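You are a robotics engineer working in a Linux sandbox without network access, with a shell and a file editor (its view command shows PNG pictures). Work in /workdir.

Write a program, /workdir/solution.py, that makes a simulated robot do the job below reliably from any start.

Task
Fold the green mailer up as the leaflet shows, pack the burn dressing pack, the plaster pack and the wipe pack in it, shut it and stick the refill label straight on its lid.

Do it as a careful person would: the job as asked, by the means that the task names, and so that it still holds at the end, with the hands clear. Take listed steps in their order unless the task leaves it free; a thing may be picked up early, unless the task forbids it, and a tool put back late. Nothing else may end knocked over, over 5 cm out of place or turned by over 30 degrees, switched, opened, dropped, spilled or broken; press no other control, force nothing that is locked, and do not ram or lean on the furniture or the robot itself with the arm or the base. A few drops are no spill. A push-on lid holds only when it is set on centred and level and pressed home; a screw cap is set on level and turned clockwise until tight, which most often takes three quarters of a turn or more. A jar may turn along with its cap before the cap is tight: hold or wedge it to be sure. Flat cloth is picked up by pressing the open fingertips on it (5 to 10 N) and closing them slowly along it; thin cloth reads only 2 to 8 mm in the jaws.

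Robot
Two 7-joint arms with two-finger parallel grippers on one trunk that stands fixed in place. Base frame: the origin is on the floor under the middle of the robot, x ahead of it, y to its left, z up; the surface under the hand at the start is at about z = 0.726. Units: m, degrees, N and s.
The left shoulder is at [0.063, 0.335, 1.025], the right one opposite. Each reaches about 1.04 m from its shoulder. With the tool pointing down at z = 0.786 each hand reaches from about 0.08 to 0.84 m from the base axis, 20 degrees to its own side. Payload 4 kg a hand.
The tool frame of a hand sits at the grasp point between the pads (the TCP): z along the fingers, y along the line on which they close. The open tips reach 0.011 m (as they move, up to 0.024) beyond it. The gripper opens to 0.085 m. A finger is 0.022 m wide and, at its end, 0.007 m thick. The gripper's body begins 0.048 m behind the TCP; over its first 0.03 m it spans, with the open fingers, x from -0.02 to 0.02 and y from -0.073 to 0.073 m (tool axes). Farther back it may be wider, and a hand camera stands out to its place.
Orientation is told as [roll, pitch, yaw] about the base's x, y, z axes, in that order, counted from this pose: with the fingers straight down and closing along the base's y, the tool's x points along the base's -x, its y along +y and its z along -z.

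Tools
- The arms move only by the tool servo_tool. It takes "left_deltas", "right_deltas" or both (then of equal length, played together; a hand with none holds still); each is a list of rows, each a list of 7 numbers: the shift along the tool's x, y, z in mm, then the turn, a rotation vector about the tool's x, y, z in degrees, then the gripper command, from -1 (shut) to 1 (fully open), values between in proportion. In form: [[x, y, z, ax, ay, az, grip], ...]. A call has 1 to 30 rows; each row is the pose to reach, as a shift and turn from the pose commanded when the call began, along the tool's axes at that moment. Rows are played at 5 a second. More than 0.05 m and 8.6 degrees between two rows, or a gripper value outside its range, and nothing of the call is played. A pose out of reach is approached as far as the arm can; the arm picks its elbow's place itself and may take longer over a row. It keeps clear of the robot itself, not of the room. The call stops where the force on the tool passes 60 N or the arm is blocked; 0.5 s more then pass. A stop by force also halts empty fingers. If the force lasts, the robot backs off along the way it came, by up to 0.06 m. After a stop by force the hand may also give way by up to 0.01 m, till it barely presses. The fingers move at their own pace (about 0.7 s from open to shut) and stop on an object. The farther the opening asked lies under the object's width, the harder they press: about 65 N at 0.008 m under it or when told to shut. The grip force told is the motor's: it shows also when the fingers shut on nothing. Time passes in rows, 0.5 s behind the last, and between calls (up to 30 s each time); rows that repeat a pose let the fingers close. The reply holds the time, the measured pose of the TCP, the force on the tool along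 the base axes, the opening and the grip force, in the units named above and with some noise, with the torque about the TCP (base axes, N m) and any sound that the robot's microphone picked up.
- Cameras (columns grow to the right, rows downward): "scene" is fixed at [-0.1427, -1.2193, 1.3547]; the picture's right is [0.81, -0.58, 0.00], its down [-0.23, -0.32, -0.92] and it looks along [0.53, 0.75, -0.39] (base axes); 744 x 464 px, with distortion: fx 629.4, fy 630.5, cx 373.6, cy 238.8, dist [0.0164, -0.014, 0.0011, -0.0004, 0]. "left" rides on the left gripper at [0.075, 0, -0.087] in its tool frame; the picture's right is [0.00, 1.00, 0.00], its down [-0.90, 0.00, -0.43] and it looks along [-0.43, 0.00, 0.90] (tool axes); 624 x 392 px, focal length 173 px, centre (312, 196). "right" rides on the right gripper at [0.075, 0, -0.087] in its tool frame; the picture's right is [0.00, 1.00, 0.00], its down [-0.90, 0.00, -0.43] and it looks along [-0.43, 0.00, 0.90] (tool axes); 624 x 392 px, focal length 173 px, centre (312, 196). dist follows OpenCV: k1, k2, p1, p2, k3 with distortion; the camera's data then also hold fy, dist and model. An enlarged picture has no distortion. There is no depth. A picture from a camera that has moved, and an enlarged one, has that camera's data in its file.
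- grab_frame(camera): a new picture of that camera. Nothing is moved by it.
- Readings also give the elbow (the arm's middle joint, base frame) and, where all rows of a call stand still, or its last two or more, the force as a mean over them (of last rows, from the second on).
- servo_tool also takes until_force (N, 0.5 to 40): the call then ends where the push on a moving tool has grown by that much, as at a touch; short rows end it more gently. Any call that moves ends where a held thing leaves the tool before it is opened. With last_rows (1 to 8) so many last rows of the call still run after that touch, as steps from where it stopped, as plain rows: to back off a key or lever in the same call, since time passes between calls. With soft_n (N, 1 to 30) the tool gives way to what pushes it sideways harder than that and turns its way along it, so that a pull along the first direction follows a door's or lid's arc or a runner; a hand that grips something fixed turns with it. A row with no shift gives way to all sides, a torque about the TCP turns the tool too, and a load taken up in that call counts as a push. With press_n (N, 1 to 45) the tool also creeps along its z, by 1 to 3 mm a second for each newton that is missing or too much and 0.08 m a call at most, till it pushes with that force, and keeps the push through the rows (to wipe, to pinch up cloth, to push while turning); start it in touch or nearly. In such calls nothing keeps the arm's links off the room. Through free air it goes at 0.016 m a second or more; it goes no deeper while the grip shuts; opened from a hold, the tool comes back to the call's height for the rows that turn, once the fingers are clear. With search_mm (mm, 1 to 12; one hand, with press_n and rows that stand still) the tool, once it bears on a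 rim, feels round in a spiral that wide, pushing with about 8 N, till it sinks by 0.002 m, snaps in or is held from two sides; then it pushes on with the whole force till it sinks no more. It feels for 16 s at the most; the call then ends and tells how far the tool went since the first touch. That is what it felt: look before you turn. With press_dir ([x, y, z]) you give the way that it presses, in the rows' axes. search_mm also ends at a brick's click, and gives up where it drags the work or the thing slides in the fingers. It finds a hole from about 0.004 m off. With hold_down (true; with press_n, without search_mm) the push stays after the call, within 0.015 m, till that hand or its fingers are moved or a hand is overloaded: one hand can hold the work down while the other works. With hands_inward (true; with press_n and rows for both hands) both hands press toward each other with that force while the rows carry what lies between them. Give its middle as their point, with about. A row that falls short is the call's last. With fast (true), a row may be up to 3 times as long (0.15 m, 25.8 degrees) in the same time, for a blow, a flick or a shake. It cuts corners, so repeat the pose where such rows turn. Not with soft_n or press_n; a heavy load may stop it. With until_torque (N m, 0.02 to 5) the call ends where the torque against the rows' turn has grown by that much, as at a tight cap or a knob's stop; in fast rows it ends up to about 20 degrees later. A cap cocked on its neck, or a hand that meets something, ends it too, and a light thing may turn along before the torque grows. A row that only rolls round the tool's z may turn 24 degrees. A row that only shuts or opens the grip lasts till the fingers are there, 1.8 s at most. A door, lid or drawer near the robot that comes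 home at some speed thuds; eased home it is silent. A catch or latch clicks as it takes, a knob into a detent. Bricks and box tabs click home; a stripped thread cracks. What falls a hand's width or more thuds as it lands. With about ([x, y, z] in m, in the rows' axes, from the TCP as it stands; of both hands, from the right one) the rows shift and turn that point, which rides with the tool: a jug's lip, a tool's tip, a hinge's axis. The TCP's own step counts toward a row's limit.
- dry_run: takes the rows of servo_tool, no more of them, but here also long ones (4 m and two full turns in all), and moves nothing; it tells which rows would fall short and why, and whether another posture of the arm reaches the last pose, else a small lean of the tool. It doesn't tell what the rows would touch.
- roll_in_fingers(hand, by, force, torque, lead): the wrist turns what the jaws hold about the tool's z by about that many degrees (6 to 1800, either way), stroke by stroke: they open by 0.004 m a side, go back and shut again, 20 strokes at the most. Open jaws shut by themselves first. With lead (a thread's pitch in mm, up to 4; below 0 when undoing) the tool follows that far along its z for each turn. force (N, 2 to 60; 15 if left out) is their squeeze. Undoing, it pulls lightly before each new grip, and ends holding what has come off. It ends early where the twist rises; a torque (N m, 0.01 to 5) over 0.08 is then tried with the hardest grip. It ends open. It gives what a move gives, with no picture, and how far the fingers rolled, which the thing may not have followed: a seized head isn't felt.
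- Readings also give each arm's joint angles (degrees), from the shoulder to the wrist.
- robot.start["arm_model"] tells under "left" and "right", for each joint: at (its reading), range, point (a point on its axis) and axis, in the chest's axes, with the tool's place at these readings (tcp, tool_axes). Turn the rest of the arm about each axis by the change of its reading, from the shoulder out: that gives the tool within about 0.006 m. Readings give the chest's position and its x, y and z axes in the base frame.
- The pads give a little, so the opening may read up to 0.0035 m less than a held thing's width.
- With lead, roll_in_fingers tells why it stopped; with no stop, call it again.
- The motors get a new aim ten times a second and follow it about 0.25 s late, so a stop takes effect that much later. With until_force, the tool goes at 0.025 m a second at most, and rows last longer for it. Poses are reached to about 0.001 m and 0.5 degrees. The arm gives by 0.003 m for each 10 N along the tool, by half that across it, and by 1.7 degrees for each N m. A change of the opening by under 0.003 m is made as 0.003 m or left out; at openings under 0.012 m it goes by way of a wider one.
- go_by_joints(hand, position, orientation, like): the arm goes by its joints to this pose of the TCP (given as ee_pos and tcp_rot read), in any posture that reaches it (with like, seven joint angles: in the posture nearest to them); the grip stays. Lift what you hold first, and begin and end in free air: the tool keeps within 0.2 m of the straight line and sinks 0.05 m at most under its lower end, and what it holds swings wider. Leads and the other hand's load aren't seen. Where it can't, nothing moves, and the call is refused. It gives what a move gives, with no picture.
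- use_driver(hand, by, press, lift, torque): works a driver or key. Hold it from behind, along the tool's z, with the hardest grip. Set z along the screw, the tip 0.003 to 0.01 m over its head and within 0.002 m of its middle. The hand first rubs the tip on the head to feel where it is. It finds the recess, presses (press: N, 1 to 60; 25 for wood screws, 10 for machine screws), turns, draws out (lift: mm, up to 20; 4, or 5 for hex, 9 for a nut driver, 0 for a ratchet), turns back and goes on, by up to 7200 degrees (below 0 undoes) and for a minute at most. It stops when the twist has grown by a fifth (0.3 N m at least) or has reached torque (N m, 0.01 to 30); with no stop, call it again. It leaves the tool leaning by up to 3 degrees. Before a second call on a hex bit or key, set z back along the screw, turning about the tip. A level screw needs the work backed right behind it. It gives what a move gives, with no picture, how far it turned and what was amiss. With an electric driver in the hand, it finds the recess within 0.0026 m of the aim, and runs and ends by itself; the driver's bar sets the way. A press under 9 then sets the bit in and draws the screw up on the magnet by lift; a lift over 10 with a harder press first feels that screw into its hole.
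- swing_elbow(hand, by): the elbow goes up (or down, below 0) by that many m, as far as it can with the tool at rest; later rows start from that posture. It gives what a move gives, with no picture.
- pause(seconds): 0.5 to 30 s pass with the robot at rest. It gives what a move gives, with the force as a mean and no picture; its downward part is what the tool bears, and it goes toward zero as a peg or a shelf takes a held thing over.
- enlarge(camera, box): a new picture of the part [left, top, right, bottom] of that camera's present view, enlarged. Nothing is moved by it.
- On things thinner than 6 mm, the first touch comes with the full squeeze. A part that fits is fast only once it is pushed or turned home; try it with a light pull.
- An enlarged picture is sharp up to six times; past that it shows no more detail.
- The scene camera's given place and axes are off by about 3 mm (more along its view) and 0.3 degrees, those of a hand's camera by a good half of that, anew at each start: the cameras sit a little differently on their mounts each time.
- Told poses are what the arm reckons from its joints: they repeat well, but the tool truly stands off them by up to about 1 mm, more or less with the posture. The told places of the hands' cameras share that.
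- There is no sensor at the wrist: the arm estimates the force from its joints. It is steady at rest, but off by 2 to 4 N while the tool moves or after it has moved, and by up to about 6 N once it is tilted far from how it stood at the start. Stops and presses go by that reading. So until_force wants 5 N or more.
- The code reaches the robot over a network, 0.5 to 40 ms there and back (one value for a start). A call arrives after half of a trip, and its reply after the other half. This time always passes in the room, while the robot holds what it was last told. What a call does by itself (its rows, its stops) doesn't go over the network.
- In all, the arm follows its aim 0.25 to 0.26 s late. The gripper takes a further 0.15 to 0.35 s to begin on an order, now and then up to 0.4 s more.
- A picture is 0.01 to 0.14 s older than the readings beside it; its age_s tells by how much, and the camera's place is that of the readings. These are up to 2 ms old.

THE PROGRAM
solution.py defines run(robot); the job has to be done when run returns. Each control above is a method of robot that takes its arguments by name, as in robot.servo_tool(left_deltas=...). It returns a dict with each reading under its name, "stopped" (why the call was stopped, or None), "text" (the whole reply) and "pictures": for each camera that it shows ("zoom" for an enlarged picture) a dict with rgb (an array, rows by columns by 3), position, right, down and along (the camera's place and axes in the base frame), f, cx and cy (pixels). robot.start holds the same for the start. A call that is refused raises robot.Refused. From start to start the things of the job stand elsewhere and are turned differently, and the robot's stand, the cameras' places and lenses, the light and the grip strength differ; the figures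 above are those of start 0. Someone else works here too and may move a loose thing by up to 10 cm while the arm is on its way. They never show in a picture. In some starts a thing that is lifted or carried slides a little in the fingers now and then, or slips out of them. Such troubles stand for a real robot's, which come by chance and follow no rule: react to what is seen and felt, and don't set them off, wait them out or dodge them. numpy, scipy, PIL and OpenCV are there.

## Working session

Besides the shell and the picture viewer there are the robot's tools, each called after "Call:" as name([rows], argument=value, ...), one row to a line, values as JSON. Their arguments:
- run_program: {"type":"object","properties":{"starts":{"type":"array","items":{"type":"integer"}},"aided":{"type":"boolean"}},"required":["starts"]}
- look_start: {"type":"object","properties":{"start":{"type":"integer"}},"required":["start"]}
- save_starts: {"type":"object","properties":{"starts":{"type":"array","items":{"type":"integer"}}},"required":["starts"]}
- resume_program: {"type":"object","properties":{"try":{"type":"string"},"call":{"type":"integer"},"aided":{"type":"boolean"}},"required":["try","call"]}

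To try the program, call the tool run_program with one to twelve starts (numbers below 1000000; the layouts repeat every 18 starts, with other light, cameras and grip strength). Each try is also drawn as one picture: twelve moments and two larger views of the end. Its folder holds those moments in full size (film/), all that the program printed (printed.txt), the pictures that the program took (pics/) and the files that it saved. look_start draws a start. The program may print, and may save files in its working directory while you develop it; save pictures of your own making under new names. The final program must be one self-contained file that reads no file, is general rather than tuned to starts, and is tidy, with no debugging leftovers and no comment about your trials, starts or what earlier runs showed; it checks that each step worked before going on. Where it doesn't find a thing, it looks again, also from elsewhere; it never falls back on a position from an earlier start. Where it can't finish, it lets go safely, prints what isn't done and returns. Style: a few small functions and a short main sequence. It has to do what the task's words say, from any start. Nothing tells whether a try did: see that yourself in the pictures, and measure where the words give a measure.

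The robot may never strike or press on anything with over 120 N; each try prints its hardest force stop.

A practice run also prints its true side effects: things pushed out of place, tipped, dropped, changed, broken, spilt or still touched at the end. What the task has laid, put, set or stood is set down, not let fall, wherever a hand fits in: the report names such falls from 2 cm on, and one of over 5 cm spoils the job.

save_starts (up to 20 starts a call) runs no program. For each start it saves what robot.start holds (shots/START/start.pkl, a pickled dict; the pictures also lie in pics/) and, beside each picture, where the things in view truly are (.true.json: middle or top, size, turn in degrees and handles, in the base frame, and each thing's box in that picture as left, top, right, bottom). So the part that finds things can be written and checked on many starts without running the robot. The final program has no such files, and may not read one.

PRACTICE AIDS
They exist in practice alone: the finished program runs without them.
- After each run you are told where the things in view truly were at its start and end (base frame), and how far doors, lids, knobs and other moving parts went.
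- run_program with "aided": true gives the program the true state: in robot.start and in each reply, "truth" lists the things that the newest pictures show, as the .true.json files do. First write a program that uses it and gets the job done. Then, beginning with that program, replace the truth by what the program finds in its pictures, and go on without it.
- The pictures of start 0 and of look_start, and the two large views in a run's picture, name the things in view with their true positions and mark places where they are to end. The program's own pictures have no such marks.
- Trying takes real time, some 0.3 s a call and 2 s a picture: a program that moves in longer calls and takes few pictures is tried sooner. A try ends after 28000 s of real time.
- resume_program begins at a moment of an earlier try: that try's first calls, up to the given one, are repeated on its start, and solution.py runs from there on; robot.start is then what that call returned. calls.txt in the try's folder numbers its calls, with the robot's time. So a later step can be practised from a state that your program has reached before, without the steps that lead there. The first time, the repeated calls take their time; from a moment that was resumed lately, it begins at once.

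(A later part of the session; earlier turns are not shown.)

```bash
cd /workdir && cat src/c_vision.py src/d_slide.py
```

```text
# ---------------------------------------------------------------- seeing

CELL = 4.0
GRID = np.stack(np.meshgrid(np.arange(240, 1040, CELL), np.arange(-900, 900, CELL),
                            indexing="ij"), -1)


def cells(points):
    index = ((points[..., :2] - GRID[0, 0]) / CELL).round().astype(int)
    return tuple(np.moveaxis(index.clip(0, np.subtract(GRID.shape[:2], 1)), -1, 0))


def patch(us, vs, count=12):
    """Points spread over a rectangle."""
    return level(np.stack(np.meshgrid(np.linspace(*us, count), np.linspace(*vs, count)), -1), 0)


class View:
    """A hand camera's picture. Its colours are log ratios, counted from those of the table."""

    def __init__(self, picture, table_z, tint=None):
        self.eye, self.focal = vec(*picture["position"]) * 1000, picture["f"]
        self.axes = vec(picture["right"], picture["down"], picture["along"])
        self.centre = vec(picture["cx"], picture["cy"]) - 0.5
        r, g, b = cv2.split(np.log(cv2.GaussianBlur(picture["rgb"].astype("f4"), (0, 0), 0.7) + 3))
        self.colours = np.dstack([r - g, b - g, (r + g + b) / 3])
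        self.tint = self.table_tint(table_z) if tint is None else tint
        self.colours -= self.tint
        red, blue, light = cv2.split(self.colours)
        green = np.clip(8 * np.minimum(-red - 0.2, 0.1 - blue - 0.35 * red), -1, 1)
        green[(light < -1.2) & (green < 0.5) | (light < -2.4)] = 0
        self.scores = {"green": green,
                       "warm": np.where(light > -1.7, np.tanh(5 * (red - 0.12)), -1),
                       "blue": np.where(light > -1.7, np.tanh(6 * (blue - 0.25 * red - 0.3)), -1)}

    def table_tint(self, table_z):
        seen = self.sample(self.colours, patch((460, 840), (-700, 500), 80) + (0, 0, table_z))
        seen = seen[(seen[..., 0] > -0.2) & (seen[..., 2] > 4)]
        check(len(seen), "the table is not in view")
        tint = np.median(seen, 0)
        for _ in range(5):
            apart = np.linalg.norm((seen - tint)[:, :2], axis=1)
            tint = np.median(seen[apart <= np.median(apart)], 0)
        return tint

    def project(self, points):
        seen = (points - self.eye) @ self.axes.T
        return self.centre + self.focal * seen[..., :2] / np.maximum(seen[..., 2:], 10)

    def sample(self, image, points):
        return cv2.remap(image, self.project(points).astype("f4"), None, cv2.INTER_LINEAR,
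                         borderValue=(np.nan,) * 3)

    def cover(self, colour, outlines):
        """How much of a colour the outlines take in, less the other colours that they take in."""
        mask = np.zeros(self.colours.shape[:2], "u1")
        for outline in outlines:
            cv2.fillPoly(mask, [(self.project(outline) * 16).round().astype("i4")], 255,
                         cv2.LINE_AA, 4)
        return float((mask * self.scores[colour]).sum(dtype=float))


def snapshot(rig, side, around=None):
    """A hand camera's view, enlarged on some points if they are given."""
    view = View(rig.call("grab_frame", camera=HANDS[side])["pictures"][HANDS[side]], rig.table_z)
    if around is None:
        return view
    spots, size = view.project(around).reshape(-1, 2), vec(*view.colours.shape[1::-1])
    corners = np.r_[(spots.min(0) - 12).clip(0, size - 60), (spots.max(0) + 12).clip(60, size)]
    reply = rig.call("enlarge", camera=HANDS[side], box=corners.astype(int).tolist())
    return View(reply["pictures"]["zoom"], rig.table_z, view.tint)


def overview(rig, side, y, x=520):
    """Takes a hand high over the table and looks down."""
    rig.approach(side, [Pose((x, y, rig.table_z + 350), lean(0, 0, 15))])
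    rig.jaws(side, 0)
    return snapshot(rig, side)


def mailer_outlines(box):
    frames = panel_frames(box)
    return [to_world(box, level(panel[3], 0) @ frames[name][0].T + frames[name][1])
            for name, panel in PANELS.items()]


def search(views, colour, shape, z, allowed=True):
    """Tries a flat shape all over the table in every turn; gives its best frame and mean score."""
    plan = np.max([np.nan_to_num(view.sample(view.scores[colour], level(GRID, z)), nan=-0.5)
                   for view in views], 0)
    plan, found = np.where(allowed, plan, -1), []
    for yaw in range(-180, 180, 6):
        stamp = np.zeros((161, 161), "f4")
        for outline in shape(dict(x=0, y=0, z=0, yaw=yaw)):
            cv2.fillPoly(stamp, [(outline[:, 1::-1] / CELL + 80).round().astype("i4")], 1)
        match = cv2.filter2D(plan, -1, stamp / stamp.sum(), borderType=cv2.BORDER_CONSTANT)
        found.append((match.max(), *GRID.reshape(-1, 2)[match.argmax()], yaw))
    score, x, y, yaw = max(found)
    return dict(x=x, y=y, z=z, yaw=yaw), score


def fit(views, colour, shape, frame, rounds=5, **steps):
    """Changes a frame's values, by ever smaller steps, till its shape covers a colour best."""
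    def score(trial):
        outlines = shape(trial)
        return sum(view.cover(colour, outlines) for view in views)

    steps, best = {"x": 6, "y": 6, "yaw": 3, **steps}, score(frame)
    for scale in 0.5 ** np.arange(rounds):
        before = None
        while frame != before:
            before = frame
            for name, sign in itertools.product(steps, (scale, -scale)):
                trial = {**frame, name: frame[name] + sign * steps[name]}
                if (value := score(trial)) > best:
                    frame, best = trial, value
    return frame


def look(rig, box, **creases):
    """Measures where the mailer is, and the creases for which a first guess is given."""
    box.update(creases)
    for _ in range(3):
        before = origin(box)
        views = [snapshot(rig, side, np.vstack(mailer_outlines(box))) for side in HANDS]
        box.update(fit(views, "green", mailer_outlines, box, 2))
        box.update(fit(views, "green", mailer_outlines, box, **dict.fromkeys(creases, 8)))
        if np.linalg.norm(origin(box) - before) < 20:
            return
    raise Trouble("the mailer is not to be seen")


def find_printed(views, colour, length, width, z, allowed):
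    """Finds a thing by its coloured band. The frame is the band's, with the white part at -u."""
    def band(frame):
        corners = patch((-width / 2, width / 2), (-length / 2, length / 2), 2)
        return [to_world(frame, corners.reshape(4, 3)[[0, 1, 3, 2]])]

    def colours(frame, us):
        spots = to_world(frame, patch(us, (-0.4 * length, 0.4 * length), 30))
        return np.nan_to_num(views[0].sample(views[0].colours, spots)).reshape(-1, 3).T

    def whiteness(frame):
        light = colours(frame, (-width / 2 - 20, -width / 2 - 4))[2]
        return np.percentile(light, 85) + light.std() / 3

    frame, score = search(views, colour, band, z, allowed)
    if score < 0.2:
        return None
    frame = fit(views, colour, band, frame)
    red, blue, _ = colours(frame, (-width / 3, width / 3)).mean(1)
    frame["hue"] = azimuth((red + 0.05, blue - 0.13))
    return max(frame, {**frame, "yaw": wrap(frame["yaw"] + 180)}, key=whiteness)


def near(frame, us, vs):
    """The cells of the table that lie within these distances of a frame's origin."""
    return (abs(to_frame(frame, level(GRID, 0))[..., :2]) < (us, vs)).all(-1)


# ---------------------------------------------------------------- the table

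class Bench:
    """The table top as seen from above: its front edge and the room that is left on it."""

    def __init__(self, views, box):
        blank = np.zeros(GRID.shape[:2], "u1")
        for outline in mailer_outlines(box):
            cv2.fillPoly(blank, [np.stack(cells(outline)[::-1], 1).astype("i4")], 1)
        blank = ndimage.binary_dilation(blank, iterations=3)
        red, blue, light = np.moveaxis([view.sample(cv2.GaussianBlur(view.colours, (0, 0), 1),
                                                    level(GRID, box["z"])) for view in views], 3, 0)
        foreign = np.where((light < -1.1) | (red > 0.2), 1, np.clip((blue - red) / 0.16, 0, 1))
        foreign[:, blank] = np.nan
        rise = np.nansum(sum(np.roll(foreign, k, 1) - np.roll(foreign, -k, 1) for k in (1, 3)), 0)
        line = level(np.outer(np.arange(-480, 480, CELL), (0, 1)), 0)
        self.edge = max((dict(x=x, y=0, z=0, yaw=yaw) for x in range(340, 500, 2)
                         for yaw in np.arange(-14, 14, 0.4)),
                        key=lambda edge: rise[cells(to_world(edge, line))].sum())
        taken = (np.fmin.reduce(foreign) > 0.45) & (self.depth(GRID) > 10)
        taken = ndimage.binary_opening(ndimage.binary_fill_holes(taken), np.ones((5, 5)))
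        self.room = ndimage.distance_transform_edt(~taken) * CELL
        bare = GRID[(np.fmin.reduce(foreign) < 0.3) & (abs(self.depth(GRID) - 60) < 40)][:, 1]
        self.left_end = np.percentile(bare, 99)

    def depth(self, points):
        return (points[..., :2] - (self.edge["x"], 0)) @ heading(self.edge["yaw"])

    def clearance(self, frame, points):
        return self.room[cells(to_world(frame, points))].min()

    def best_place(self, places, footprint):
        """The place with room enough for a footprint that is nearest to the robot's middle."""
        return max(places, key=lambda place: min(self.clearance({**place, "z": 0}, footprint), 40)
                   - 0.05 * abs(place["y"]))

    def place_at_edge(self):
        spots = to_world(self.edge, [(130 - OVERHANG, v, 0) for v in range(-300, 300, 4)])
        return self.best_place([dict(x=x, y=y, yaw=self.edge["yaw"]) for x, y, _ in spots],
                               np.vstack([RIM, RIM + (40, 0, 0)]))

    def place_for_side(self, side):
        places = [dict(x=np.clip(63 + np.sqrt(660 ** 2 - (335 + abs(y)) ** 2), 520, 600), y=y, yaw=0)
                  for y in range(-240, 200, 4)]
        return self.best_place([{**place, "x": place["x"] + max(
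            80 - self.depth(vec(place["x"], place["y"])), 0)} for place in places],
            patch((-70, 70), (-70, 320) if side == LEFT else (-225, 225), 40))

    def place_for_lid(self):
        return self.best_place([dict(x=620, y=y, yaw=0) for y in range(-200, 200, 4)],
                               patch((-70, 70), (-110, 130), 20))

    def way(self, box, goal):
        """Frames that take the flat blank to a goal, round whatever else is on the table."""
        def middle(frame):
            return vec(frame["x"], frame["y"]) + 58 * heading(frame["yaw"])

        shift, turn = middle(goal) - middle(box), wrap(goal["yaw"] - box["yaw"])
        count = int(max(abs(turn) / 4, np.linalg.norm(shift) / 10)) + 2
        detours = patch((-120, 120), (-120, 120), 31)[..., :2]
        costs, stages = [], []
        for part in [0] * 5 + [*np.linspace(0, 1, count)] + [1] * 3:
            yaw = box["yaw"] + part * turn
            spots = middle(box) + part * shift + detours - 58 * heading(yaw)
            rim, notches = (spots[..., None, :] + points[:, :2] @ rot("z", yaw)[:2, :2].T
                            for points in (RIM, NOTCHES))
            cost = (np.maximum(25 - self.room[cells(rim)].min(-1), 0) ** 2
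                    + np.maximum(110 - self.depth(spots + 58 * heading(yaw)), 0) ** 2
                    + np.maximum(15 - self.depth(notches).min(-1), 0)
                    + 0.2 * np.linalg.norm(detours, axis=-1))
            costs.append(cost + ndimage.minimum_filter(costs[-1], 3) if costs
                         else 1e9 * abs(detours).sum(-1))
            stages.append((spots, yaw))
        way, index = [], (15, 15)
        for cost, (spots, yaw) in zip(costs[::-1], stages[::-1]):
            steps = abs(detours - detours[index]).max(-1) < (9 if way else 1)
            index = np.unravel_index(np.where(steps, cost, np.inf).argmin(), cost.shape)
            way.insert(0, dict(x=spots[index][0], y=spots[index][1], yaw=yaw))
        return way


OVERHANG = 36
RIM = level(np.vstack([np.linspace(corner, following, 6) for *_, outline in PANELS.values()
                       for corner, following in zip(outline, outline[1:] + outline[:1])]), 0)
NOTCHES = vec(*itertools.product((-61.5, 61.5), (-151.5, 151.5)))


def survey(rig):
    """Finds the flat blank and maps the table."""
    for x in (520, 600, 440):
        sides = sorted(HANDS, key=lambda side: side * rig.aim[side].tip[1])
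        views = [overview(rig, side, 220 * side, x) for side in sides]
        box, score = search(views, "green", mailer_outlines, rig.table_z)
        if score > 0.6:
            box = fit(views, "green", mailer_outlines, box, z=4)
            bench = Bench(views, box)
            rig.table_z, rig.width[LEFT] = box["z"], bench.left_end
            return bench, box
    raise Trouble("the flat mailer is not to be seen")


def in_notch(frame, side, notch, slack, height):
    """The pose, in the base frame, of a fingertip in a corner between an ear and a side wall."""
    corner = to_world(frame, (*side * notch, height))
    reach = corner[:2] - (63, 335 * side)
    axes = rot("z", azimuth(reach)) @ lean(-90 * side, 0, max(np.linalg.norm(reach) - 640, 0) / 5.5)
    ways = rot("z", frame["yaw"]).T * vec(*np.sign(side * notch), 1)[:, None]
    return Pose(corner + (tip_extent(axes, ways) + (slack, slack, 0)) @ ways, axes)


def slide_blank(rig, bench, box):
    """Two fingertips in opposite notches slide the blank till its front wall overhangs the edge."""
    def stretch(notch):
        askew = [abs(wrap(azimuth(notch) + frame["yaw"] - 90)) for frame in way]
        count = np.argmax(vec(*askew, 180) > 72)
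        return count, -max(askew[:count + 1])

    def fingers(*stops):
        return {side: [in_notch({**box, **frame}, side, notch, *rest) for frame, *rest in stops]
                for side in HANDS}

    goal = bench.place_at_edge()
    for _ in range(6):
        way = bench.way(box, goal)
        notch = max(NOTCHES, key=stretch)
        way = way[:stretch(notch)[0]]
        slide = [(frame, 1.2, 0.3) for frame in way + way[-1:] * 2]
        leave = [(way[-1], 6, 1), (way[-1], 6, 30), (way[-1], 6, 200)]
        paths = fingers((box, 12, 200), (box, 12, 0), *slide, *leave)
        for side in sorted(HANDS, key=lambda side: -side * paths[side][0].tip[1]):
            rig.approach(side, paths[side], box["y"])
        rig.follow(fingers((box, 12, 120)))
        look(rig, box)
        if np.hypot(box["x"] - way[0]["x"], box["y"] - way[0]["y"]) > 8:
            continue
        rig.follow(fingers((box, 12, 12)))
        rig.table_z = box["z"] = np.mean([rig.feel(side, 25) for side in HANDS])
        rig.follow(fingers((box, 12, 0.3), (box, 1.2, 0.3)), step=5)
        rig.follow(fingers(*slide), step=14)
        rig.follow(fingers(*leave))
        look(rig, box)
        if (np.hypot(box["x"] - goal["x"], box["y"] - goal["y"]) < 8
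                and abs(wrap(box["yaw"] - goal["yaw"])) < 3):
            box["yaw"] = wrap(box["yaw"])
            return
    raise Trouble("the blank does not come to the table's edge")
```

```bash
cd /workdir && cat src/e_fold.py src/f_packs.py src/g_lid.py src/h_label.py src/z_main.py
```

```text
# ---------------------------------------------------------------- folding the mailer

HOLD = Pose((-62, 45, 42), lean(-90, 30))


def aloft(axes, gap=0):
    """A pose beside the mailer and higher than its open lid."""
    return Pose((-20, 230, 310), axes, gap)


def hold_front(rig, box, side):
    """Pinches the front wall and stands it upright, which holds the whole mailer."""
    way = [aloft(lean(-90, 20, 15), 60), HOLD.opened(60).backed(80)]
    rig.prepare(box, side, way + [HOLD])
    rig.move(box, {side: way})
    rig.pinch(box, {side: HOLD}, 60, 40, aside=(-60 * heading(box["front"])[0], 0, 0))


def leave_front(rig, box, side):
    rig.release([side], 50, 60)
    rig.move(box, {side: [aloft(lean(-90, 20, 15))]})


def fold_front(rig, bench, box):
    """One hand presses on the base; the other comes up under the overhanging front wall."""
    lifter = RIGHT if box["y"] > 0 else LEFT
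    ramp, pressing = lean(0, 0, 35), lean(-90, 30)

    def under_edge(angle, depth):
        edge = vec(-62, 30, 0) + rot("y", angle) @ (-68, 0, 0)
        return Pose(edge + ramp @ (-11, 0, depth), ramp)

    def on_face(angle, near):
        return pushing("front", (-119, 30), lean(0, 0, near), front=angle)

    press = Pose((50, 50, CARD + 1 + tip_extent(pressing, vec(0, 0, 1))), pressing)
    down = [aloft(lean(-90, 20, 15)), press.moved(0, 0, 40), press.moved(0, 0, 9), press]
    come = [aloft(lean(0, 0, 10)), Pose((-100, 60, 130), lean(0, 0, 15)),
            Pose((-155, 30, 40), ramp), Pose((-155, 30, -25), ramp)]
    fold = ([under_edge(-4, 18)] + [under_edge(a, 18 - a / 8) for a in range(0, 56, 5)]
            + [on_face(a, np.interp(a, (60, 110), (35, 15))) for a in range(62, 147, 7)])
    leave = [on_face(a, 15) for a in range(140, 60, -10)] + [Pose((-115, 30, 55), lean(0, 0, 15))]
    rig.prepare(box, lifter, come + fold + leave + come[1::-1])
    rig.prepare(box, -lifter, down)
    rig.move(box, {lifter: come})
    rig.move(box, {-lifter: down})
    rig.move(box, {-lifter: [press] * 6}, press_n=35, hold_down=True,
             press_dir=(-press.mirrored(-lifter).axes[2]).tolist())
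    rig.move(box, {lifter: fold}, step=8)
    rig.wait(10)
    rig.move(box, {lifter: leave}, step=12)
    rig.move(box, {lifter: come[1::-1], -lifter: [press.moved(0, 0, 90), down[0]]})
    look(rig, box, front=78)
    check(box["front"] > 60, "the front wall does not stand")


def fold_back(rig, bench, box):
    """The left hand tips the blank up; the right takes a back ear and creases the wall by it."""
    def tipped(pose, part):
        return pose.turned(rot("x", 15 * part), (0, -200, 0)).turned(rot("z", 12 * part))

    def on_ear(back, ear=0):
        pose = pinching("left_back_ear", (104, 126), rot("y", 90) @ lean(-90, 60),
                        back=back, left_back_ear=ear)
        return tipped(pose, max(1 - back / 55, 0)).moved(min(back / 3, 30), 0, 0)

    come = [aloft(lean(-90, 50, -10)), on_ear(0).opened(45).backed(60).moved(0, 0, 40)]
    fold = [on_ear(a, np.interp(a, (120, 150), (0, -35))) for a in range(0, 151, 10)]
    ease = [on_ear(*angles) for angles in ((140, -20), (130, 0), (120, 10), (105, 5), (92, 0))]
    leave = [ease[-1].backed(90), aloft(lean(-90, 30, 10))]
    hold_front(rig, box, LEFT)
    rig.prepare(box, RIGHT, come + fold + ease + leave)
    rig.move(box, {RIGHT: come})
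    rig.move(box, {LEFT: [tipped(HOLD.mirrored(), 1).mirrored()]}, turn=3)
    rig.pinch(box, {RIGHT: fold[0]}, 45, 45)
    leave_front(rig, box, LEFT)
    rig.move(box, {RIGHT: fold}, turn=5)
    rig.wait(10)
    rig.move(box, {RIGHT: ease}, turn=5)
    rig.release([RIGHT], 40, 55)
    rig.move(box, {RIGHT: leave})
    box["x"] += 30
    look(rig, box, back=85, front=77)
    check(box["back"] > 65, "the back wall does not stand")


def carry(rig, box, side, place):
    """Slides the mailer, held by its front wall, to another place."""
    box.update(place)
    rig.move(box, {side: [HOLD]}, step=12, turn=3)


def fold_ears(rig, bench, box, side):
    """Sweeps both ears of a side far inward with a fingertip, so that they spring back square."""
    def front(angle):
        return pushing("left_front_ear", (-98, 140), lean(-90, 10 - angle / 16),
                       front=90, left_front_ear=angle)

    def back(angle):
        axes = lean(np.interp(angle, (30, 140), (0, 80)), np.interp(angle, (55, 165), (45, 5)),
                    np.interp(angle, (0, 50, 165), (-10, 5, 24)))
        return pushing("left_back_ear", (82, 140), axes, left_back_ear=angle,
                       back=np.interp(angle, (0, 30, 90, 165), (88, 92, 86, 80)))

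    sweep = [*range(0, 166, 15), *[165] * 12, 150, 120, 90, 70]
    come = [aloft(lean(-90, 10, 10)), front(0).moved(-25, 0, 70)]
    fold = ([front(0).moved(-25, 0, 0)] + [front(a) for a in sweep] + [front(70).moved(0, 10, 70)]
            + [back(0).moved(*shift) for shift in ((0, 70, 50), (35, 45, 10), (35, 0, 0))]
            + [back(a) for a in sweep] + [back(70).moved(-20, 60, 60)])
    leave = [aloft(lean(0, 25, 15))]
    hold_front(rig, box, -side)
    carry(rig, box, -side, bench.place_for_side(side))
    rig.prepare(box, side, come + fold + leave)
    rig.move(box, {side: come})
    rig.move(box, {side: fold}, step=13)
    rig.move(box, {side: leave})
    leave_front(rig, box, -side)
    ears = {f"{HANDS[side]}_{wall}_ear": 90 for wall in ("front", "back")}
    look(rig, box, front=box["front"], back=box["back"], **ears)
    check(all(box[ear] > 50 for ear in ears), "an ear still stands out")


def across(out):
    """Tool axes with the jaws across a side wall, leaning clear of the lid."""
    return rot("x", -out) @ lean(0, 0, 15)


def raise_side(rig, bench, box, side):
    """One hand tips the mailer up; the other takes the end of the side wall and creases it."""
    pivot, tilt = (200, 12) if side == RIGHT else (100, 18)

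    def tipped(pose, outer):
        return pose.turned(rot("x", tilt * max(1 - outer / 35, 0)), (0, -pivot, 0))

    def on_wall(outer, bend=0):
        return tipped(pinching("left_inner", (-12, 222), across(90), left_outer=outer,
                               left_top=bend / 2, left_inner=bend / 2), outer)

    angles = (0, 9, 18, 27, 35, 45, 55, 65, 75, 85, 92, 95)
    come = [aloft(across(45)), on_wall(0).opened(45).backed(45).moved(0, 0, 40)]
    fold = [on_wall(a, min(a / 7, 5, 95 - a)) for a in angles]
    hold = [tipped(HOLD.mirrored(), a).mirrored() for a in angles]
    ease = [on_wall(a) for a in (85, 75, 65, 58)]
    leave = [aloft(across(25))]
    hold_front(rig, box, -side)
    rig.prepare(box, side, come + fold + ease + leave)
    rig.move(box, {side: come})
    rig.move(box, {-side: hold[:1]}, turn=4)
    rig.pinch(box, {side: fold[0]}, 45, 35)
    rig.move(box, {side: fold, -side: hold}, turn=5)
    rig.wait(4)
    rig.move(box, {side: ease}, turn=5)
    rig.release([side], 40, 40)
    rig.move(box, {side: leave})
    leave_front(rig, box, -side)
    outer = HANDS[side] + "_outer"
    look(rig, box, front=box["front"], back=box["back"], **{outer: 48})
    check(box[outer] > 30, "the side wall does not stand")


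def stand_back_wall(rig, box, side):
    """Pushes the back wall upright by the tuck flap, so that the side wall can pass its ear."""
    axes = lean(-90, 50)
    behind = 95 + 200 * heading(box["back"])[0]
    come = [aloft(lean(-90, 40, 10)), Pose((behind, 140, 250), axes), Pose((behind, 60, 195), axes)]
    push = [Pose((u, 60, 203), axes) for u in (45, 50, 55, 60, 65, 75)]
    leave = [Pose((75, 140, 250), axes), come[0]]
    rig.prepare(box, side, come + push + leave)
    rig.move(box, {side: come})
    rig.move(box, {side: push}, step=10)
    rig.move(box, {side: leave})


def roll_side(rig, bench, box, side):
    """Open jaws roll the inner wall over the ears and squeeze it in; then its top is pressed."""
    def jaw(v, h, out, gap):
        return Pose(vec(-12, v, h) + across(out)[:, 1] * gap / 2, across(out), gap)

    come = [aloft(across(45), 64), jaw(245, 130, 66, 64), jaw(245, 75, 66, 64), jaw(210, 34, 66, 64)]
    roll = [jaw(*row) for row in (
        (150, 36, 66, 64), (125, 37, 66, 64), (101, 37, 62, 64), (100, 36, 45, 64),
        (100, 35, 35, 60), (100, 32, 25, 52), (100, 28, 18, 45), (100, 22, 12, 40),
        (100, 17, 5, 36), (100, 15, 0, 32), (100, 15, 0, 22), (100, 15, 0, 10),
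        *[(98.5, 15, 0, 7)] * 6)]
    seat = [Pose((-10, 95, h), across(0), 22) for h in (15, 15, 15, 6, 6, 6, 20)]
    leave = [seat[0].backed(100), aloft(across(20))]
    hold_front(rig, box, -side)
    if side == RIGHT:
        stand_back_wall(rig, box, side)
    rig.prepare(box, side, come + roll + leave)
    rig.clicks = 0
    rig.move(box, {side: come})
    rig.move(box, {side: roll}, step=7, turn=4)
    rig.move(box, {side: seat}, step=3)
    rig.move(box, {side: leave}, step=20)
    leave_front(rig, box, -side)
    walls = {f"{HANDS[side]}_{wall}": 90 for wall in ("outer", "top", "inner")}
    look(rig, box, front=88, back=87, **walls)
    check(rig.clicks and box[HANDS[side] + "_outer"] > 75, "the side wall's tabs are not home")


def centre_box(rig, bench, box):
    """Slides the box to where both hands can work on its lid."""
    place = bench.place_for_lid()
    hold_front(rig, box, RIGHT)
    carry(rig, box, RIGHT, place)
    leave_front(rig, box, RIGHT)
    look(rig, box)
    check(np.hypot(box["x"] - place["x"], box["y"] - place["y"]) < 20, "the box did not come along")



# ---------------------------------------------------------------- packing

PACKS = (("warm", 96, 52), ("warm", 88, 50), ("blue", 82, 54))
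PACK_HEIGHT, TRAY_FLOOR = 16, 4


def see_pack(view, box, number, allowed):
    """A pack's frame, with u along it and away from the right shoulder, or None."""
    colour, length, width = PACKS[number]
    band = find_printed([view], colour, length, width / 2, box["z"] + TRAY_FLOOR + PACK_HEIGHT,
                        allowed & ~near(box, 75, 110))
    if band:
        x, y, _ = to_world(band, (-width / 4, 0, 0))
        outward = azimuth((x - 63, y + 335))
        return {**band, "x": x, "y": y, "z": box["z"] + TRAY_FLOOR,
                "yaw": outward + wrap(band["yaw"] + 90 - outward, 180)}


def find_pack(rig, bench, box, number):
    """Of two packs in warm colours, the redder is the burn dressing."""
    alike = sum(other[0] == PACKS[number][0] for other in PACKS[number:])
    for y, x in ((-400, 520), (-280, 600), (-520, 480), (-150, 450)):
        view, allowed, found = overview(rig, RIGHT, y, x), abs(bench.depth(GRID) - 240) < 240, []
        while len(found) < alike and (pack := see_pack(view, box, number, allowed)):
            found.append(pack)
            allowed &= ~near(pack, 60, 36)
        if len(found) == alike:
            return max(found, key=lambda pack: pack["hue"])
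    raise Trouble("the pack is not to be seen")


def grip_lightly(rig, side, width):
    """Shuts the jaws a little farther each time, till they just hold a light carton."""
    for gap in np.arange(width - 0.6, width - 5, -0.6):
        rig.jaws(side, gap + 7)
        rig.jaws(side, gap)
        if rig.reading(side, "grasp_force") > 3:
            rig.holding[side] = gap - 5
            return gap
    raise Trouble("the jaws missed the pack")


def put_in(rig, bench, box, number):
    """The right hand stacks a pack in the middle of the box."""
    def at(u, v, h, gap=74):
        return Pose((u, v, h + 7), lean(0, 0, 22), gap)

    pack, floor = find_pack(rig, bench, box, number), CARD + PACK_HEIGHT * number
    bring = [(-45, 190, 84), (-45, 0, 84), (1, 0, 80)]
    for height in (150, 150, 150):
        path = ([at(0, 0, h).placed(pack, RIGHT) for h in (height, 0, 84)]
                + [at(*spot).placed(box, RIGHT) for spot in (*bring, (1, 0, floor))])
        rig.approach(RIGHT, path, pack["y"])
        rig.move(pack, {RIGHT: [at(0, 0, 70)]})
        before, pack = pack, see_pack(snapshot(rig, RIGHT), box, number, near(pack, 70, 45))
        check(pack, "the pack is no longer there")
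        if np.linalg.norm(origin(pack) - origin(before)) < 12:
            break
    rig.move(pack, {RIGHT: [at(0, 0, 25)]})
    rig.move(pack, {RIGHT: [at(0, 0, 0)]}, until_force=8)
    gap = grip_lightly(rig, RIGHT, PACKS[number][2])
    rig.move(pack, {RIGHT: [at(0, 0, 84, gap)]}, step=15)
    rig.move(box, {RIGHT: [at(*spot, gap) for spot in bring]}, step=25)
    rig.move(box, {RIGHT: [at(1, 0, floor + 6, gap)]}, until_force=8)
    rig.move(box, {RIGHT: [at(1, 0, floor - 2, gap)]}, step=4)
    rig.holding.clear()
    rig.jaws(RIGHT, gap + 14)
    rig.move(box, {RIGHT: [at(*spot, gap + 14) for spot in ((1, 0, 90), (-30, 0, 130))]}, step=20)
    colour, length, width = PACKS[number]
    inside = find_printed([snapshot(rig, RIGHT)], colour, length, width / 2,
                          box["z"] + floor + PACK_HEIGHT, near(box, 65, 95))
    rig.move(box, {RIGHT: [at(-45, 230, 200, gap + 14)]})
    check(inside, "the pack is not in the box")

# ---------------------------------------------------------------- shutting the lid

def fold_wings(rig, bench, box):
    """Both hands fold a wing each and tilt the lid till the wings are inside the side walls."""
    def on_wing(wing, lid=0):
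        return pinching("left_wing", (212, 124), rot("y", 90) @ lean(-90, 12),
                        back=90, lid=lid, left_wing=wing)

    come = [aloft(lean(-90, 12, 10), 50), on_wing(0).opened(50).moved(0, 60, 60)]
    fold = ([on_wing(a) for a in range(3, 95, 7)]
            + [on_wing(np.interp(a, (25, 50), (94, 90)), a) for a in range(5, 51, 5)])
    free = fold[-1].opened(22).backed(32)
    leave = [free.moved(0, 70, 10), Pose((-40, 200, 180), lean(0, 10, 25)), aloft(lean(0, 10, 15))]
    for side in HANDS:
        rig.prepare(box, side, come + fold + [free] + leave)
    rig.move(box, dict.fromkeys(HANDS, come))
    rig.pinch(box, dict.fromkeys(HANDS, on_wing(0)), 50, 35)
    rig.move(box, dict.fromkeys(HANDS, fold))
    rig.wait(8)
    rig.release(HANDS, 22, 32)
    rig.move(box, dict.fromkeys(HANDS, leave), step=20)
    box.update(left_wing=90, right_wing=90)
    look(rig, box, lid=40)
    check(box["lid"] > 20, "the wings are not inside the walls")


def shut_lid(rig, bench, box):
    """The right hand folds the tuck flap and leads it in; a left fingertip brings the lid down."""
    def on_lid(lid, spot=(190, 30)):
        return pushing("lid", spot, lean(0, 20), back=90, lid=lid)

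    def on_tuck(lid, tuck):
        return pinching("tuck", (272, 68), rot("y", 90) @ lean(90, 90), back=90, lid=lid, tuck=tuck)

    start = max(45, box["lid"] + 3)
    angles = [(start, a) for a in range(0, 111, 10)] + [(a, 110) for a in np.linspace(start, 68, 7)]
    behind = [aloft(lean(0, 15, 10)), Pose((70, 30, 290), lean(0, 20, 10)),
              on_lid(box["lid"] - 15).moved(15, 0, 0), on_lid(start)]
    come = [aloft(on_tuck(start, 0).axes), on_tuck(start, 0).opened(60).backed(90)]
    fold = [on_tuck(*pair) for pair in angles]
    leave = [fold[-1].moved(0, 110, 40), aloft(on_tuck(start, 60).axes)]
    shut = [on_lid(a) for a in (72, 78, 84, 90, 93)]
    home = on_lid(90, (238, 0))
    press = [shut[-1].moved(0, 0, 20), home.moved(0, 0, 40), *[home.moved(0, 0, -7)] * 4,
             home.moved(0, 0, 30)]
    rig.prepare(box, LEFT, behind + shut + press)
    rig.prepare(box, RIGHT, come + fold + leave)
    rig.move(box, {LEFT: behind}, step=20)
    rig.move(box, {RIGHT: come})
    rig.pinch(box, {RIGHT: fold[0]}, 60, 30)
    rig.move(box, {LEFT: [on_lid(lid) for lid, _ in angles], RIGHT: fold}, turn=6)
    rig.release([RIGHT], 9, 30)
    rig.move(box, {RIGHT: leave})
    rig.move(box, {LEFT: shut}, step=4)
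    rig.move(box, {LEFT: press}, step=6)
    rig.move(box, {LEFT: behind[:1]})
    box["tuck"] = 90
    look(rig, box, lid=90)
    check(box["lid"] > 86, "the lid is not shut")



# ---------------------------------------------------------------- the label

FEEDER_HEIGHT, LID_HEIGHT = 75, 73
LABEL_SPOT = (0, -20)


def see_label(view, z, allowed):
    """The label's frame, with u toward its green heading, or None."""
    band = find_printed([view], "green", 102, 24, z, allowed)
    if band:
        x, y, _ = to_world(band, (-34, 0, 0))
        return {**band, "x": x, "y": y}


def find_label(rig, bench, box):
    z = box["z"] + FEEDER_HEIGHT
    allowed = ~near(box, 90, 130) & (abs(bench.depth(GRID) - 200) < 220)
    for y, x in ((330, 520), (250, 600), (420, 480)):
        label = see_label(overview(rig, LEFT, y, x), z, allowed)
        if label:
            rig.follow({LEFT: [Pose(origin(label) + (-10, 0, 110), lean(0, 0, 15))]})
            label = see_label(snapshot(rig, LEFT), z, near(label, 70, 75))
            rig.follow({LEFT: [rig.aim[LEFT].moved(0, 0, 200)]})
        if label:
            return label
    raise Trouble("the label is not to be seen")


# ---------------------------------------------------------------- the job

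def side_steps(side):
    hand = HANDS[side]
    return [(f"fold the {hand} ears in", fold_ears, side),
            (f"raise the {hand} wall", raise_side, side),
            (f"roll the {hand} wall in", roll_side, side)]


STEPS = [("slide the blank to the table's edge", slide_blank),
         ("fold the front wall", fold_front), ("fold the back wall", fold_back),
         *side_steps(RIGHT), *side_steps(LEFT), ("set the box straight", centre_box),
         ("pack the burn dressing pack", put_in, 0), ("pack the plaster pack", put_in, 1),
         ("pack the wipe pack", put_in, 2), ("fold the lid's wings", fold_wings),
         ("shut the lid", shut_lid)]


def run(robot):
    rig = Rig(robot)
    bench, box = survey(rig)
    for _, step, *arguments in STEPS:
        step(rig, bench, box, *arguments)
```

```bash
cd /workdir && cat dev/hook.py dev/last.sh dev/ed.py dev/pk.py dev/fake.py; ls; ls dev; ls tries 2>/dev/null | tail -5
```

```text
# ======== DEV HOOK
import inspect, pickle, time, traceback, builtins
_log = open("log.txt", "w")
def log(*a): _log.write(" ".join(str(x) for x in a) + "\n"); _log.flush()
def _short(n):
    n = n.replace("green mailer ", "")
    return {"front wall": "F", "back wall": "B", "lid": "lid", "tuck flap": "tuck"}.get(n, "".join(w[0] for w in n.split()))
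def _i(a): return str(np.round(a).astype(int).tolist()).replace(" ", "")
class Spy:
    def __init__(s, robot):
        s.r, s.start, s.Refused, s.n, s.T, s.scene, s.pics = robot, robot.start, robot.Refused, 0, {}, None, []
        s.take(robot.start)
    def take(s, r):
        s.live = {t["name"]: t for t in r.get("truth", [])}; s.T.update(s.live)
        if "scene" in r.get("pictures", {}): s.scene = r["pictures"]["scene"]
    def frame(s, name="green mailer"):
        t = s.T[name]; return dict(x=t["centre"][0] * 1000, y=t["centre"][1] * 1000, z=t["foot_top_z"][0] * 1000, yaw=wrap(t["yaw"] + 90))
    def __getattr__(s, name):
        def f(**kw):
            st = [x for x in inspect.stack(0)[1:] if x.function not in ("call", "play", "follow", "move", "wait", "<dictcomp>", "<listcomp>")]
            who = "/".join(f"{x.function}" for x in st[1::-1]) + f":{st[0].lineno}"
            s.n += 1
            try: r = getattr(s.r, name)(**kw)
            except s.Refused as e: log(s.n, who, "REFUSED", e); raise
            s.take(r)
            if name in ("grab_frame", "enlarge"):
                if kw["camera"] != "scene":
                    p = dict(list(r["pictures"].values())[0]); p["rgb"] = cv2.imencode(".png", p["rgb"])[1]
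                    pickle.dump(dict(n=s.n, who=[x.function for x in st[:5]], name=name, cam=kw["camera"], pic=p, T=dict(s.T), live=list(s.live)), open("pics.pkl", "ab"))
                return r
            o = f"{s.n} {who} t{r['time']:.0f}"
            if "z0" not in s.__dict__ and "green mailer" in s.T: s.z0 = s.frame()["z"]
            B = dict(s.frame(), z=s.z0) if "green mailer" in s.T else dict(x=0, y=0, z=0, yaw=0)
            for h in ("left", "right"):
                if h + "_deltas" in kw or kw.get("hand") == h:
                    R = rot("xyz", r[h + "_tcp_rot"]) @ DOWN; g = r[h + "_finger_gap"] * 1000
                    o += f" {h[0].upper()}{_i(to_frame(B, vec(*r[h + '_ee_pos']) * 1000 + R[:, 2] * overreach(g)))}F{_i(r[h + '_force'])}g{g:.1f}/{r[h + '_grasp_force']:.0f}"
                    if name == "go_by_joints" or "out of reach" in r["text"]: o += " q" + _i(r[h + "_joint angles"])
            if "green mailer" in s.live: o += f" box{_i([B['x'], B['y'], B['yaw'], s.T['green mailer']['tilt']])}"
            now = {n: round(t["now"]) for n, t in s.T.items() if "now" in t}; old = s.__dict__.get("now", {}); s.now = now
            o += " " + " ".join(f"{_short(n)}={v}" for n, v in sorted(now.items()) if v != old.get(n, 0))
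            for n, t in s.live.items():
                if n.endswith(("pack", "label", "feeder", "tray")):
                    k = _i([*vec(*t["centre"]) * 1000, t["yaw"], t["tilt"]])
                    if s.__dict__.setdefault("seen", {}).setdefault(n, k) != k: o += f" {n.split()[-2 + (not n.endswith('pack'))]}{k}"; s.seen[n] = k
            extra = [l for l in r["text"].split("\n") if not l.startswith(("stops so far", "time", "left_", "right_", "chest", "left joints", "right joints"))]
            log(o, *([">>", " ".join(extra)[:200]] if extra and name == "servo_tool" or r["stopped"] else []))
            return r
        return f
    def refresh(s):
        for c in ("left", "right", "scene"): s.n += 1; s.take(s.r.grab_frame(camera=c))
    def snap(s, P, k=3.0):
        if s.scene is None: s.refresh()
        c = s.scene; d = vec(*P) / 1000 - c["position"]; z = d @ c["along"]; u, v = c["cx"] + c["f"] * (d @ c["right"]) / z, c["cy"] + c["f"] * (d @ c["down"]) / z
        Hh, W = c["rgb"].shape[:2]; w, h = W / k / 2, Hh / k / 2; u = min(max(u, w), W - w); v = min(max(v, h), Hh - h)
        s.n += 1; s.take(s.r.enlarge(camera="scene", box=[int(round(x)) for x in (u - w, v - h, u + w, v + h)]))
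_look = look
TN = dict(front="front wall", back="back wall", lid="lid", tuck="tuck flap", **{f"{h}_{a}": f"{h} {b}" for h in ("left", "right") for a, b in (("front_ear", "front ear"), ("back_ear", "back ear"), ("outer", "outer wall"), ("top", "wall top"), ("inner", "inner wall"), ("wing", "lid wing"))})
def truebox(): return dict(spy.frame(), z=spy.frame()["z"] - .5, **{k: spy.T.get("green mailer " + n, {}).get("now", 0) for k, n in TN.items()})
def look(rig, box, **creases):
    t0 = time.process_time(); _look(rig, box, **creases)
    if not spy.T: return log("  LOOK", _i([box["x"], box["y"], box["yaw"]]), " ".join(f"{k}={box[k]:.0f}" for k in creases))
    t = truebox()
    log("  LOOK err", np.round([wrap(box[k] - t[k]) for k in ("x", "y", "z", "yaw")], 1).tolist(), " ".join(f"{k}={box[k]:.0f}/{t[k]:.0f}" for k in creases), f"{time.process_time() - t0:.0f}s")
def _wrap(name, step):
    def f(rig, bench, box, *a):
        log("==", name, "after call", spy.n); pickle.dump((name, spy.n, bench.__dict__, dict(box), rig.table_z), open("state.pkl", "ab")); return step(rig, bench, box, *a)
    return f
STEPS = [(n, _wrap(n, f), *a) for n, f, *a in STEPS]
_run = globals().get("run")
def run(robot):
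    global spy
    spy = Spy(robot)
    try: (globals().get("test") or _run)(spy)
    except Exception: log(traceback.format_exc()); builtins.print("EXC", traceback.format_exc().splitlines()[-1])
#!/bin/bash
# prints the latest run's output and makes a montage of its zoom pictures
d=$(ls -d /workdir/runs/*/ | sort -V | tail -1); echo $d; [ "$1" != "q" ] && cut -c1-260 $d/log.txt
python3 - $d <<'P'
import sys,glob
from PIL import Image
import numpy as np
f=sorted(glob.glob(sys.argv[1]+'pics/*zoom.png'))[-12:]
if f:
    c=2 if len(f)<=4 else 3; W,H=(620,387) if c==2 else (500,312)
    im=Image.new('RGB',(W*min(c,len(f)),H*((len(f)+c-1)//c)))
    for i,x in enumerate(f): im.paste(Image.open(x).resize((W,H)),((i%c)*W,(i//c)*H))
    a=np.asarray(im)/255.; Image.fromarray((a**0.7*255).astype('uint8')).save('/workdir/dev/m.png')
P
tail -1 $d/calls.txt
def ed(f,*pairs):
    import glob
    f=glob.glob('/workdir/src/'+f+'_*.py')[0] if len(f)==1 else '/workdir/'+f; s=open(f).read()
    for a,b in zip(pairs[::2],pairs[1::2]):
        assert s.count(a)==1,(s.count(a),a); s=s.replace(a,b)
    open(f,'w').write(s)
import pickle,cv2,glob,numpy as np
def pics(d):
    f=open(d+'/pics.pkl','rb'); out=[]
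    try:
        while 1:
            p=pickle.load(f); p['pic']['rgb']=cv2.imdecode(p['pic']['rgb'],1); out.append(p)
    except EOFError: pass
    return out
def sheet(ims,cols=2,w=500,h=314,g=0.8):
    ims=[cv2.resize(np.ascontiguousarray(i),(w,h),interpolation=cv2.INTER_AREA) for i in ims]; ims+=[0*ims[0]]*(-len(ims)%cols)
    a=np.vstack([np.hstack(ims[i:i+cols]) for i in range(0,len(ims),cols)]); cv2.imwrite('/workdir/dev/m.png',(255*(a[...,::-1]/255.)**g).astype('u1'))
def film(d): return [cv2.imread(x)[...,::-1] for x in sorted(glob.glob(d+'/film/*'))]
def run(n): return sorted(glob.glob(f'/workdir/runs/{n:03d}_*'))[0]
"""offline kinematic fake robot"""
import sys,os,pickle,json,glob
src=open('/workdir/solution.py').read().split('# ======== DEV HOOK')[0]; exec(compile(src,'solution.py','exec'))
import inspect
def truth(i):
    T={}
    for f in glob.glob(f'/workdir/shots/{i}/pics/*.true.json'):
        for t in json.load(open(f))['things']: T[t['name']]=t
    return T
class Fake:
    class Refused(Exception): pass
    def __init__(s,i):
        s.start=pickle.load(open(f'/workdir/shots/{i}/start.pkl','rb')); s.r=dict(s.start,text='',stopped=None); s.arms={HANDS[k]:Arm(s.start,k) for k in HANDS}; s.worst={}; s.step=''
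    def set(s,h,p,R,g):
        pose=Pose(p+R[:,2]*overreach(0),R,0); q,el,miss=s.arms[h].follow(vec(s.r[h+'_joint angles']),pose,3); q=q[0]; L=s.arms[h].limits
        sp=np.minimum(q-L[:,0],L[:,1]-q); w=p-R[:,2]*285-(63,335*s.arms[h].side,1025)
        m=sp.min() if miss[0]<3 else -miss[0]; k=(s.step,h[0])
        if m<s.worst.get(k,(99,))[0]:
            ln=[x.lineno for x in inspect.stack(0) if x.filename=='solution.py' and x.function not in('call','play','follow','move','prepare','approach','pinch','release')][0]
            s.worst[k]=(round(m),f'q{sp.argmin()+1}',f'w{np.linalg.norm(w):.0f}',f'l{ln}')
        s.r.update({h+'_joint angles':q.clip(*L.T).tolist(),h+'_ee_pos':p/1000,h+'_tcp_rot':Rotation.from_matrix(R@DOWN).as_euler('xyz',degrees=True),h+'_finger_gap':max(g,3)/1000,h+'_grasp_force':5})
    def servo_tool(s,**kw):
        for h in('left','right'):
            p,R=vec(*s.r[h+'_ee_pos'])*1000,rot('xyz',s.r[h+'_tcp_rot'])@DOWN; last=np.zeros(7)
            assert len(kw.get(h+'_deltas',[]))<=30
            for d in kw.get(h+'_deltas',[]):
                d=vec(*d); assert np.linalg.norm((d-last)[:3])<50,'row too long'; last=d
                s.set(h,p+R@d[:3],R@Rotation.from_rotvec(d[3:6],degrees=True).as_matrix(),(d[6]+1)*42.5)
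        return dict(s.r,text='click')
    def go_by_joints(s,hand,position,orientation,like):
        s.r[hand+'_joint angles']=like; s.set(hand,vec(*position)*1000,rot('xyz',orientation)@DOWN,s.r[hand+'_finger_gap']*1000); return dict(s.r)
    def pause(s,seconds): return dict(s.r)
    def grab_frame(s,camera): return dict(s.r)
def look(rig,box,**c):
    box.update(c); f=inspect.stack(0)[1]
    if f.function=='slide_blank' and rig.aim[LEFT].tip[2]>box['z']+150: box.update(f.frame.f_locals['way'][-1])
Rig.feel=lambda s,side,d:s.table_z
def find_pack(rig,bench,box,n): return see_pack(None,box,n,None)
def see_pack(view,box,n,allowed):
    t=T[('burn dressing pack','plaster pack','wipe pack')[n]]; x,y=vec(*t['centre'][:2])*1000; o=azimuth((x-63,y+335))
    return dict(x=x,y=y,z=box['z']+4,yaw=o+wrap(t['yaw']-o,180))
def find_label(rig,bench,box):
    t=T['refill label']; return dict(x=t['centre'][0]*1000,y=t['centre'][1]*1000,z=box['z']+75,yaw=t['yaw']+90)
def find_printed(*a): return True
if __name__=='__main__':
  for i in map(int,sys.argv[1:]):
    r=Fake(i); T=truth(i); rig=Rig(r); bench,box=survey(rig); pl=[]
    for name,step,*a in STEPS:
        r.step=step.__name__+''.join(map(str,a)); step(rig,bench,box,*a); p=(round(box['x']),round(box['y']))
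        if p not in pl: pl.append(p)
    print(i,pl,bench.left_end,' '.join(f"{k[0]}/{k[1]}:{','.join(map(str,v))}" for k,v in r.worst.items() if v[0]<4),flush=True)
dev
mk.sh
pics
runs
shots
solution.py
src
start0
all.png
chk.py
col.py
ed.py
exp.py
fake.py
hook.py
ik.py
last.sh
lay.png
lay.py
leaf.png
lib0.py
lib1.py
m.png
mk.sh
model.py
ortho.png
pk.py
steps.py
t1.py
v1.py
v2.py
vis.py
x1.py
```

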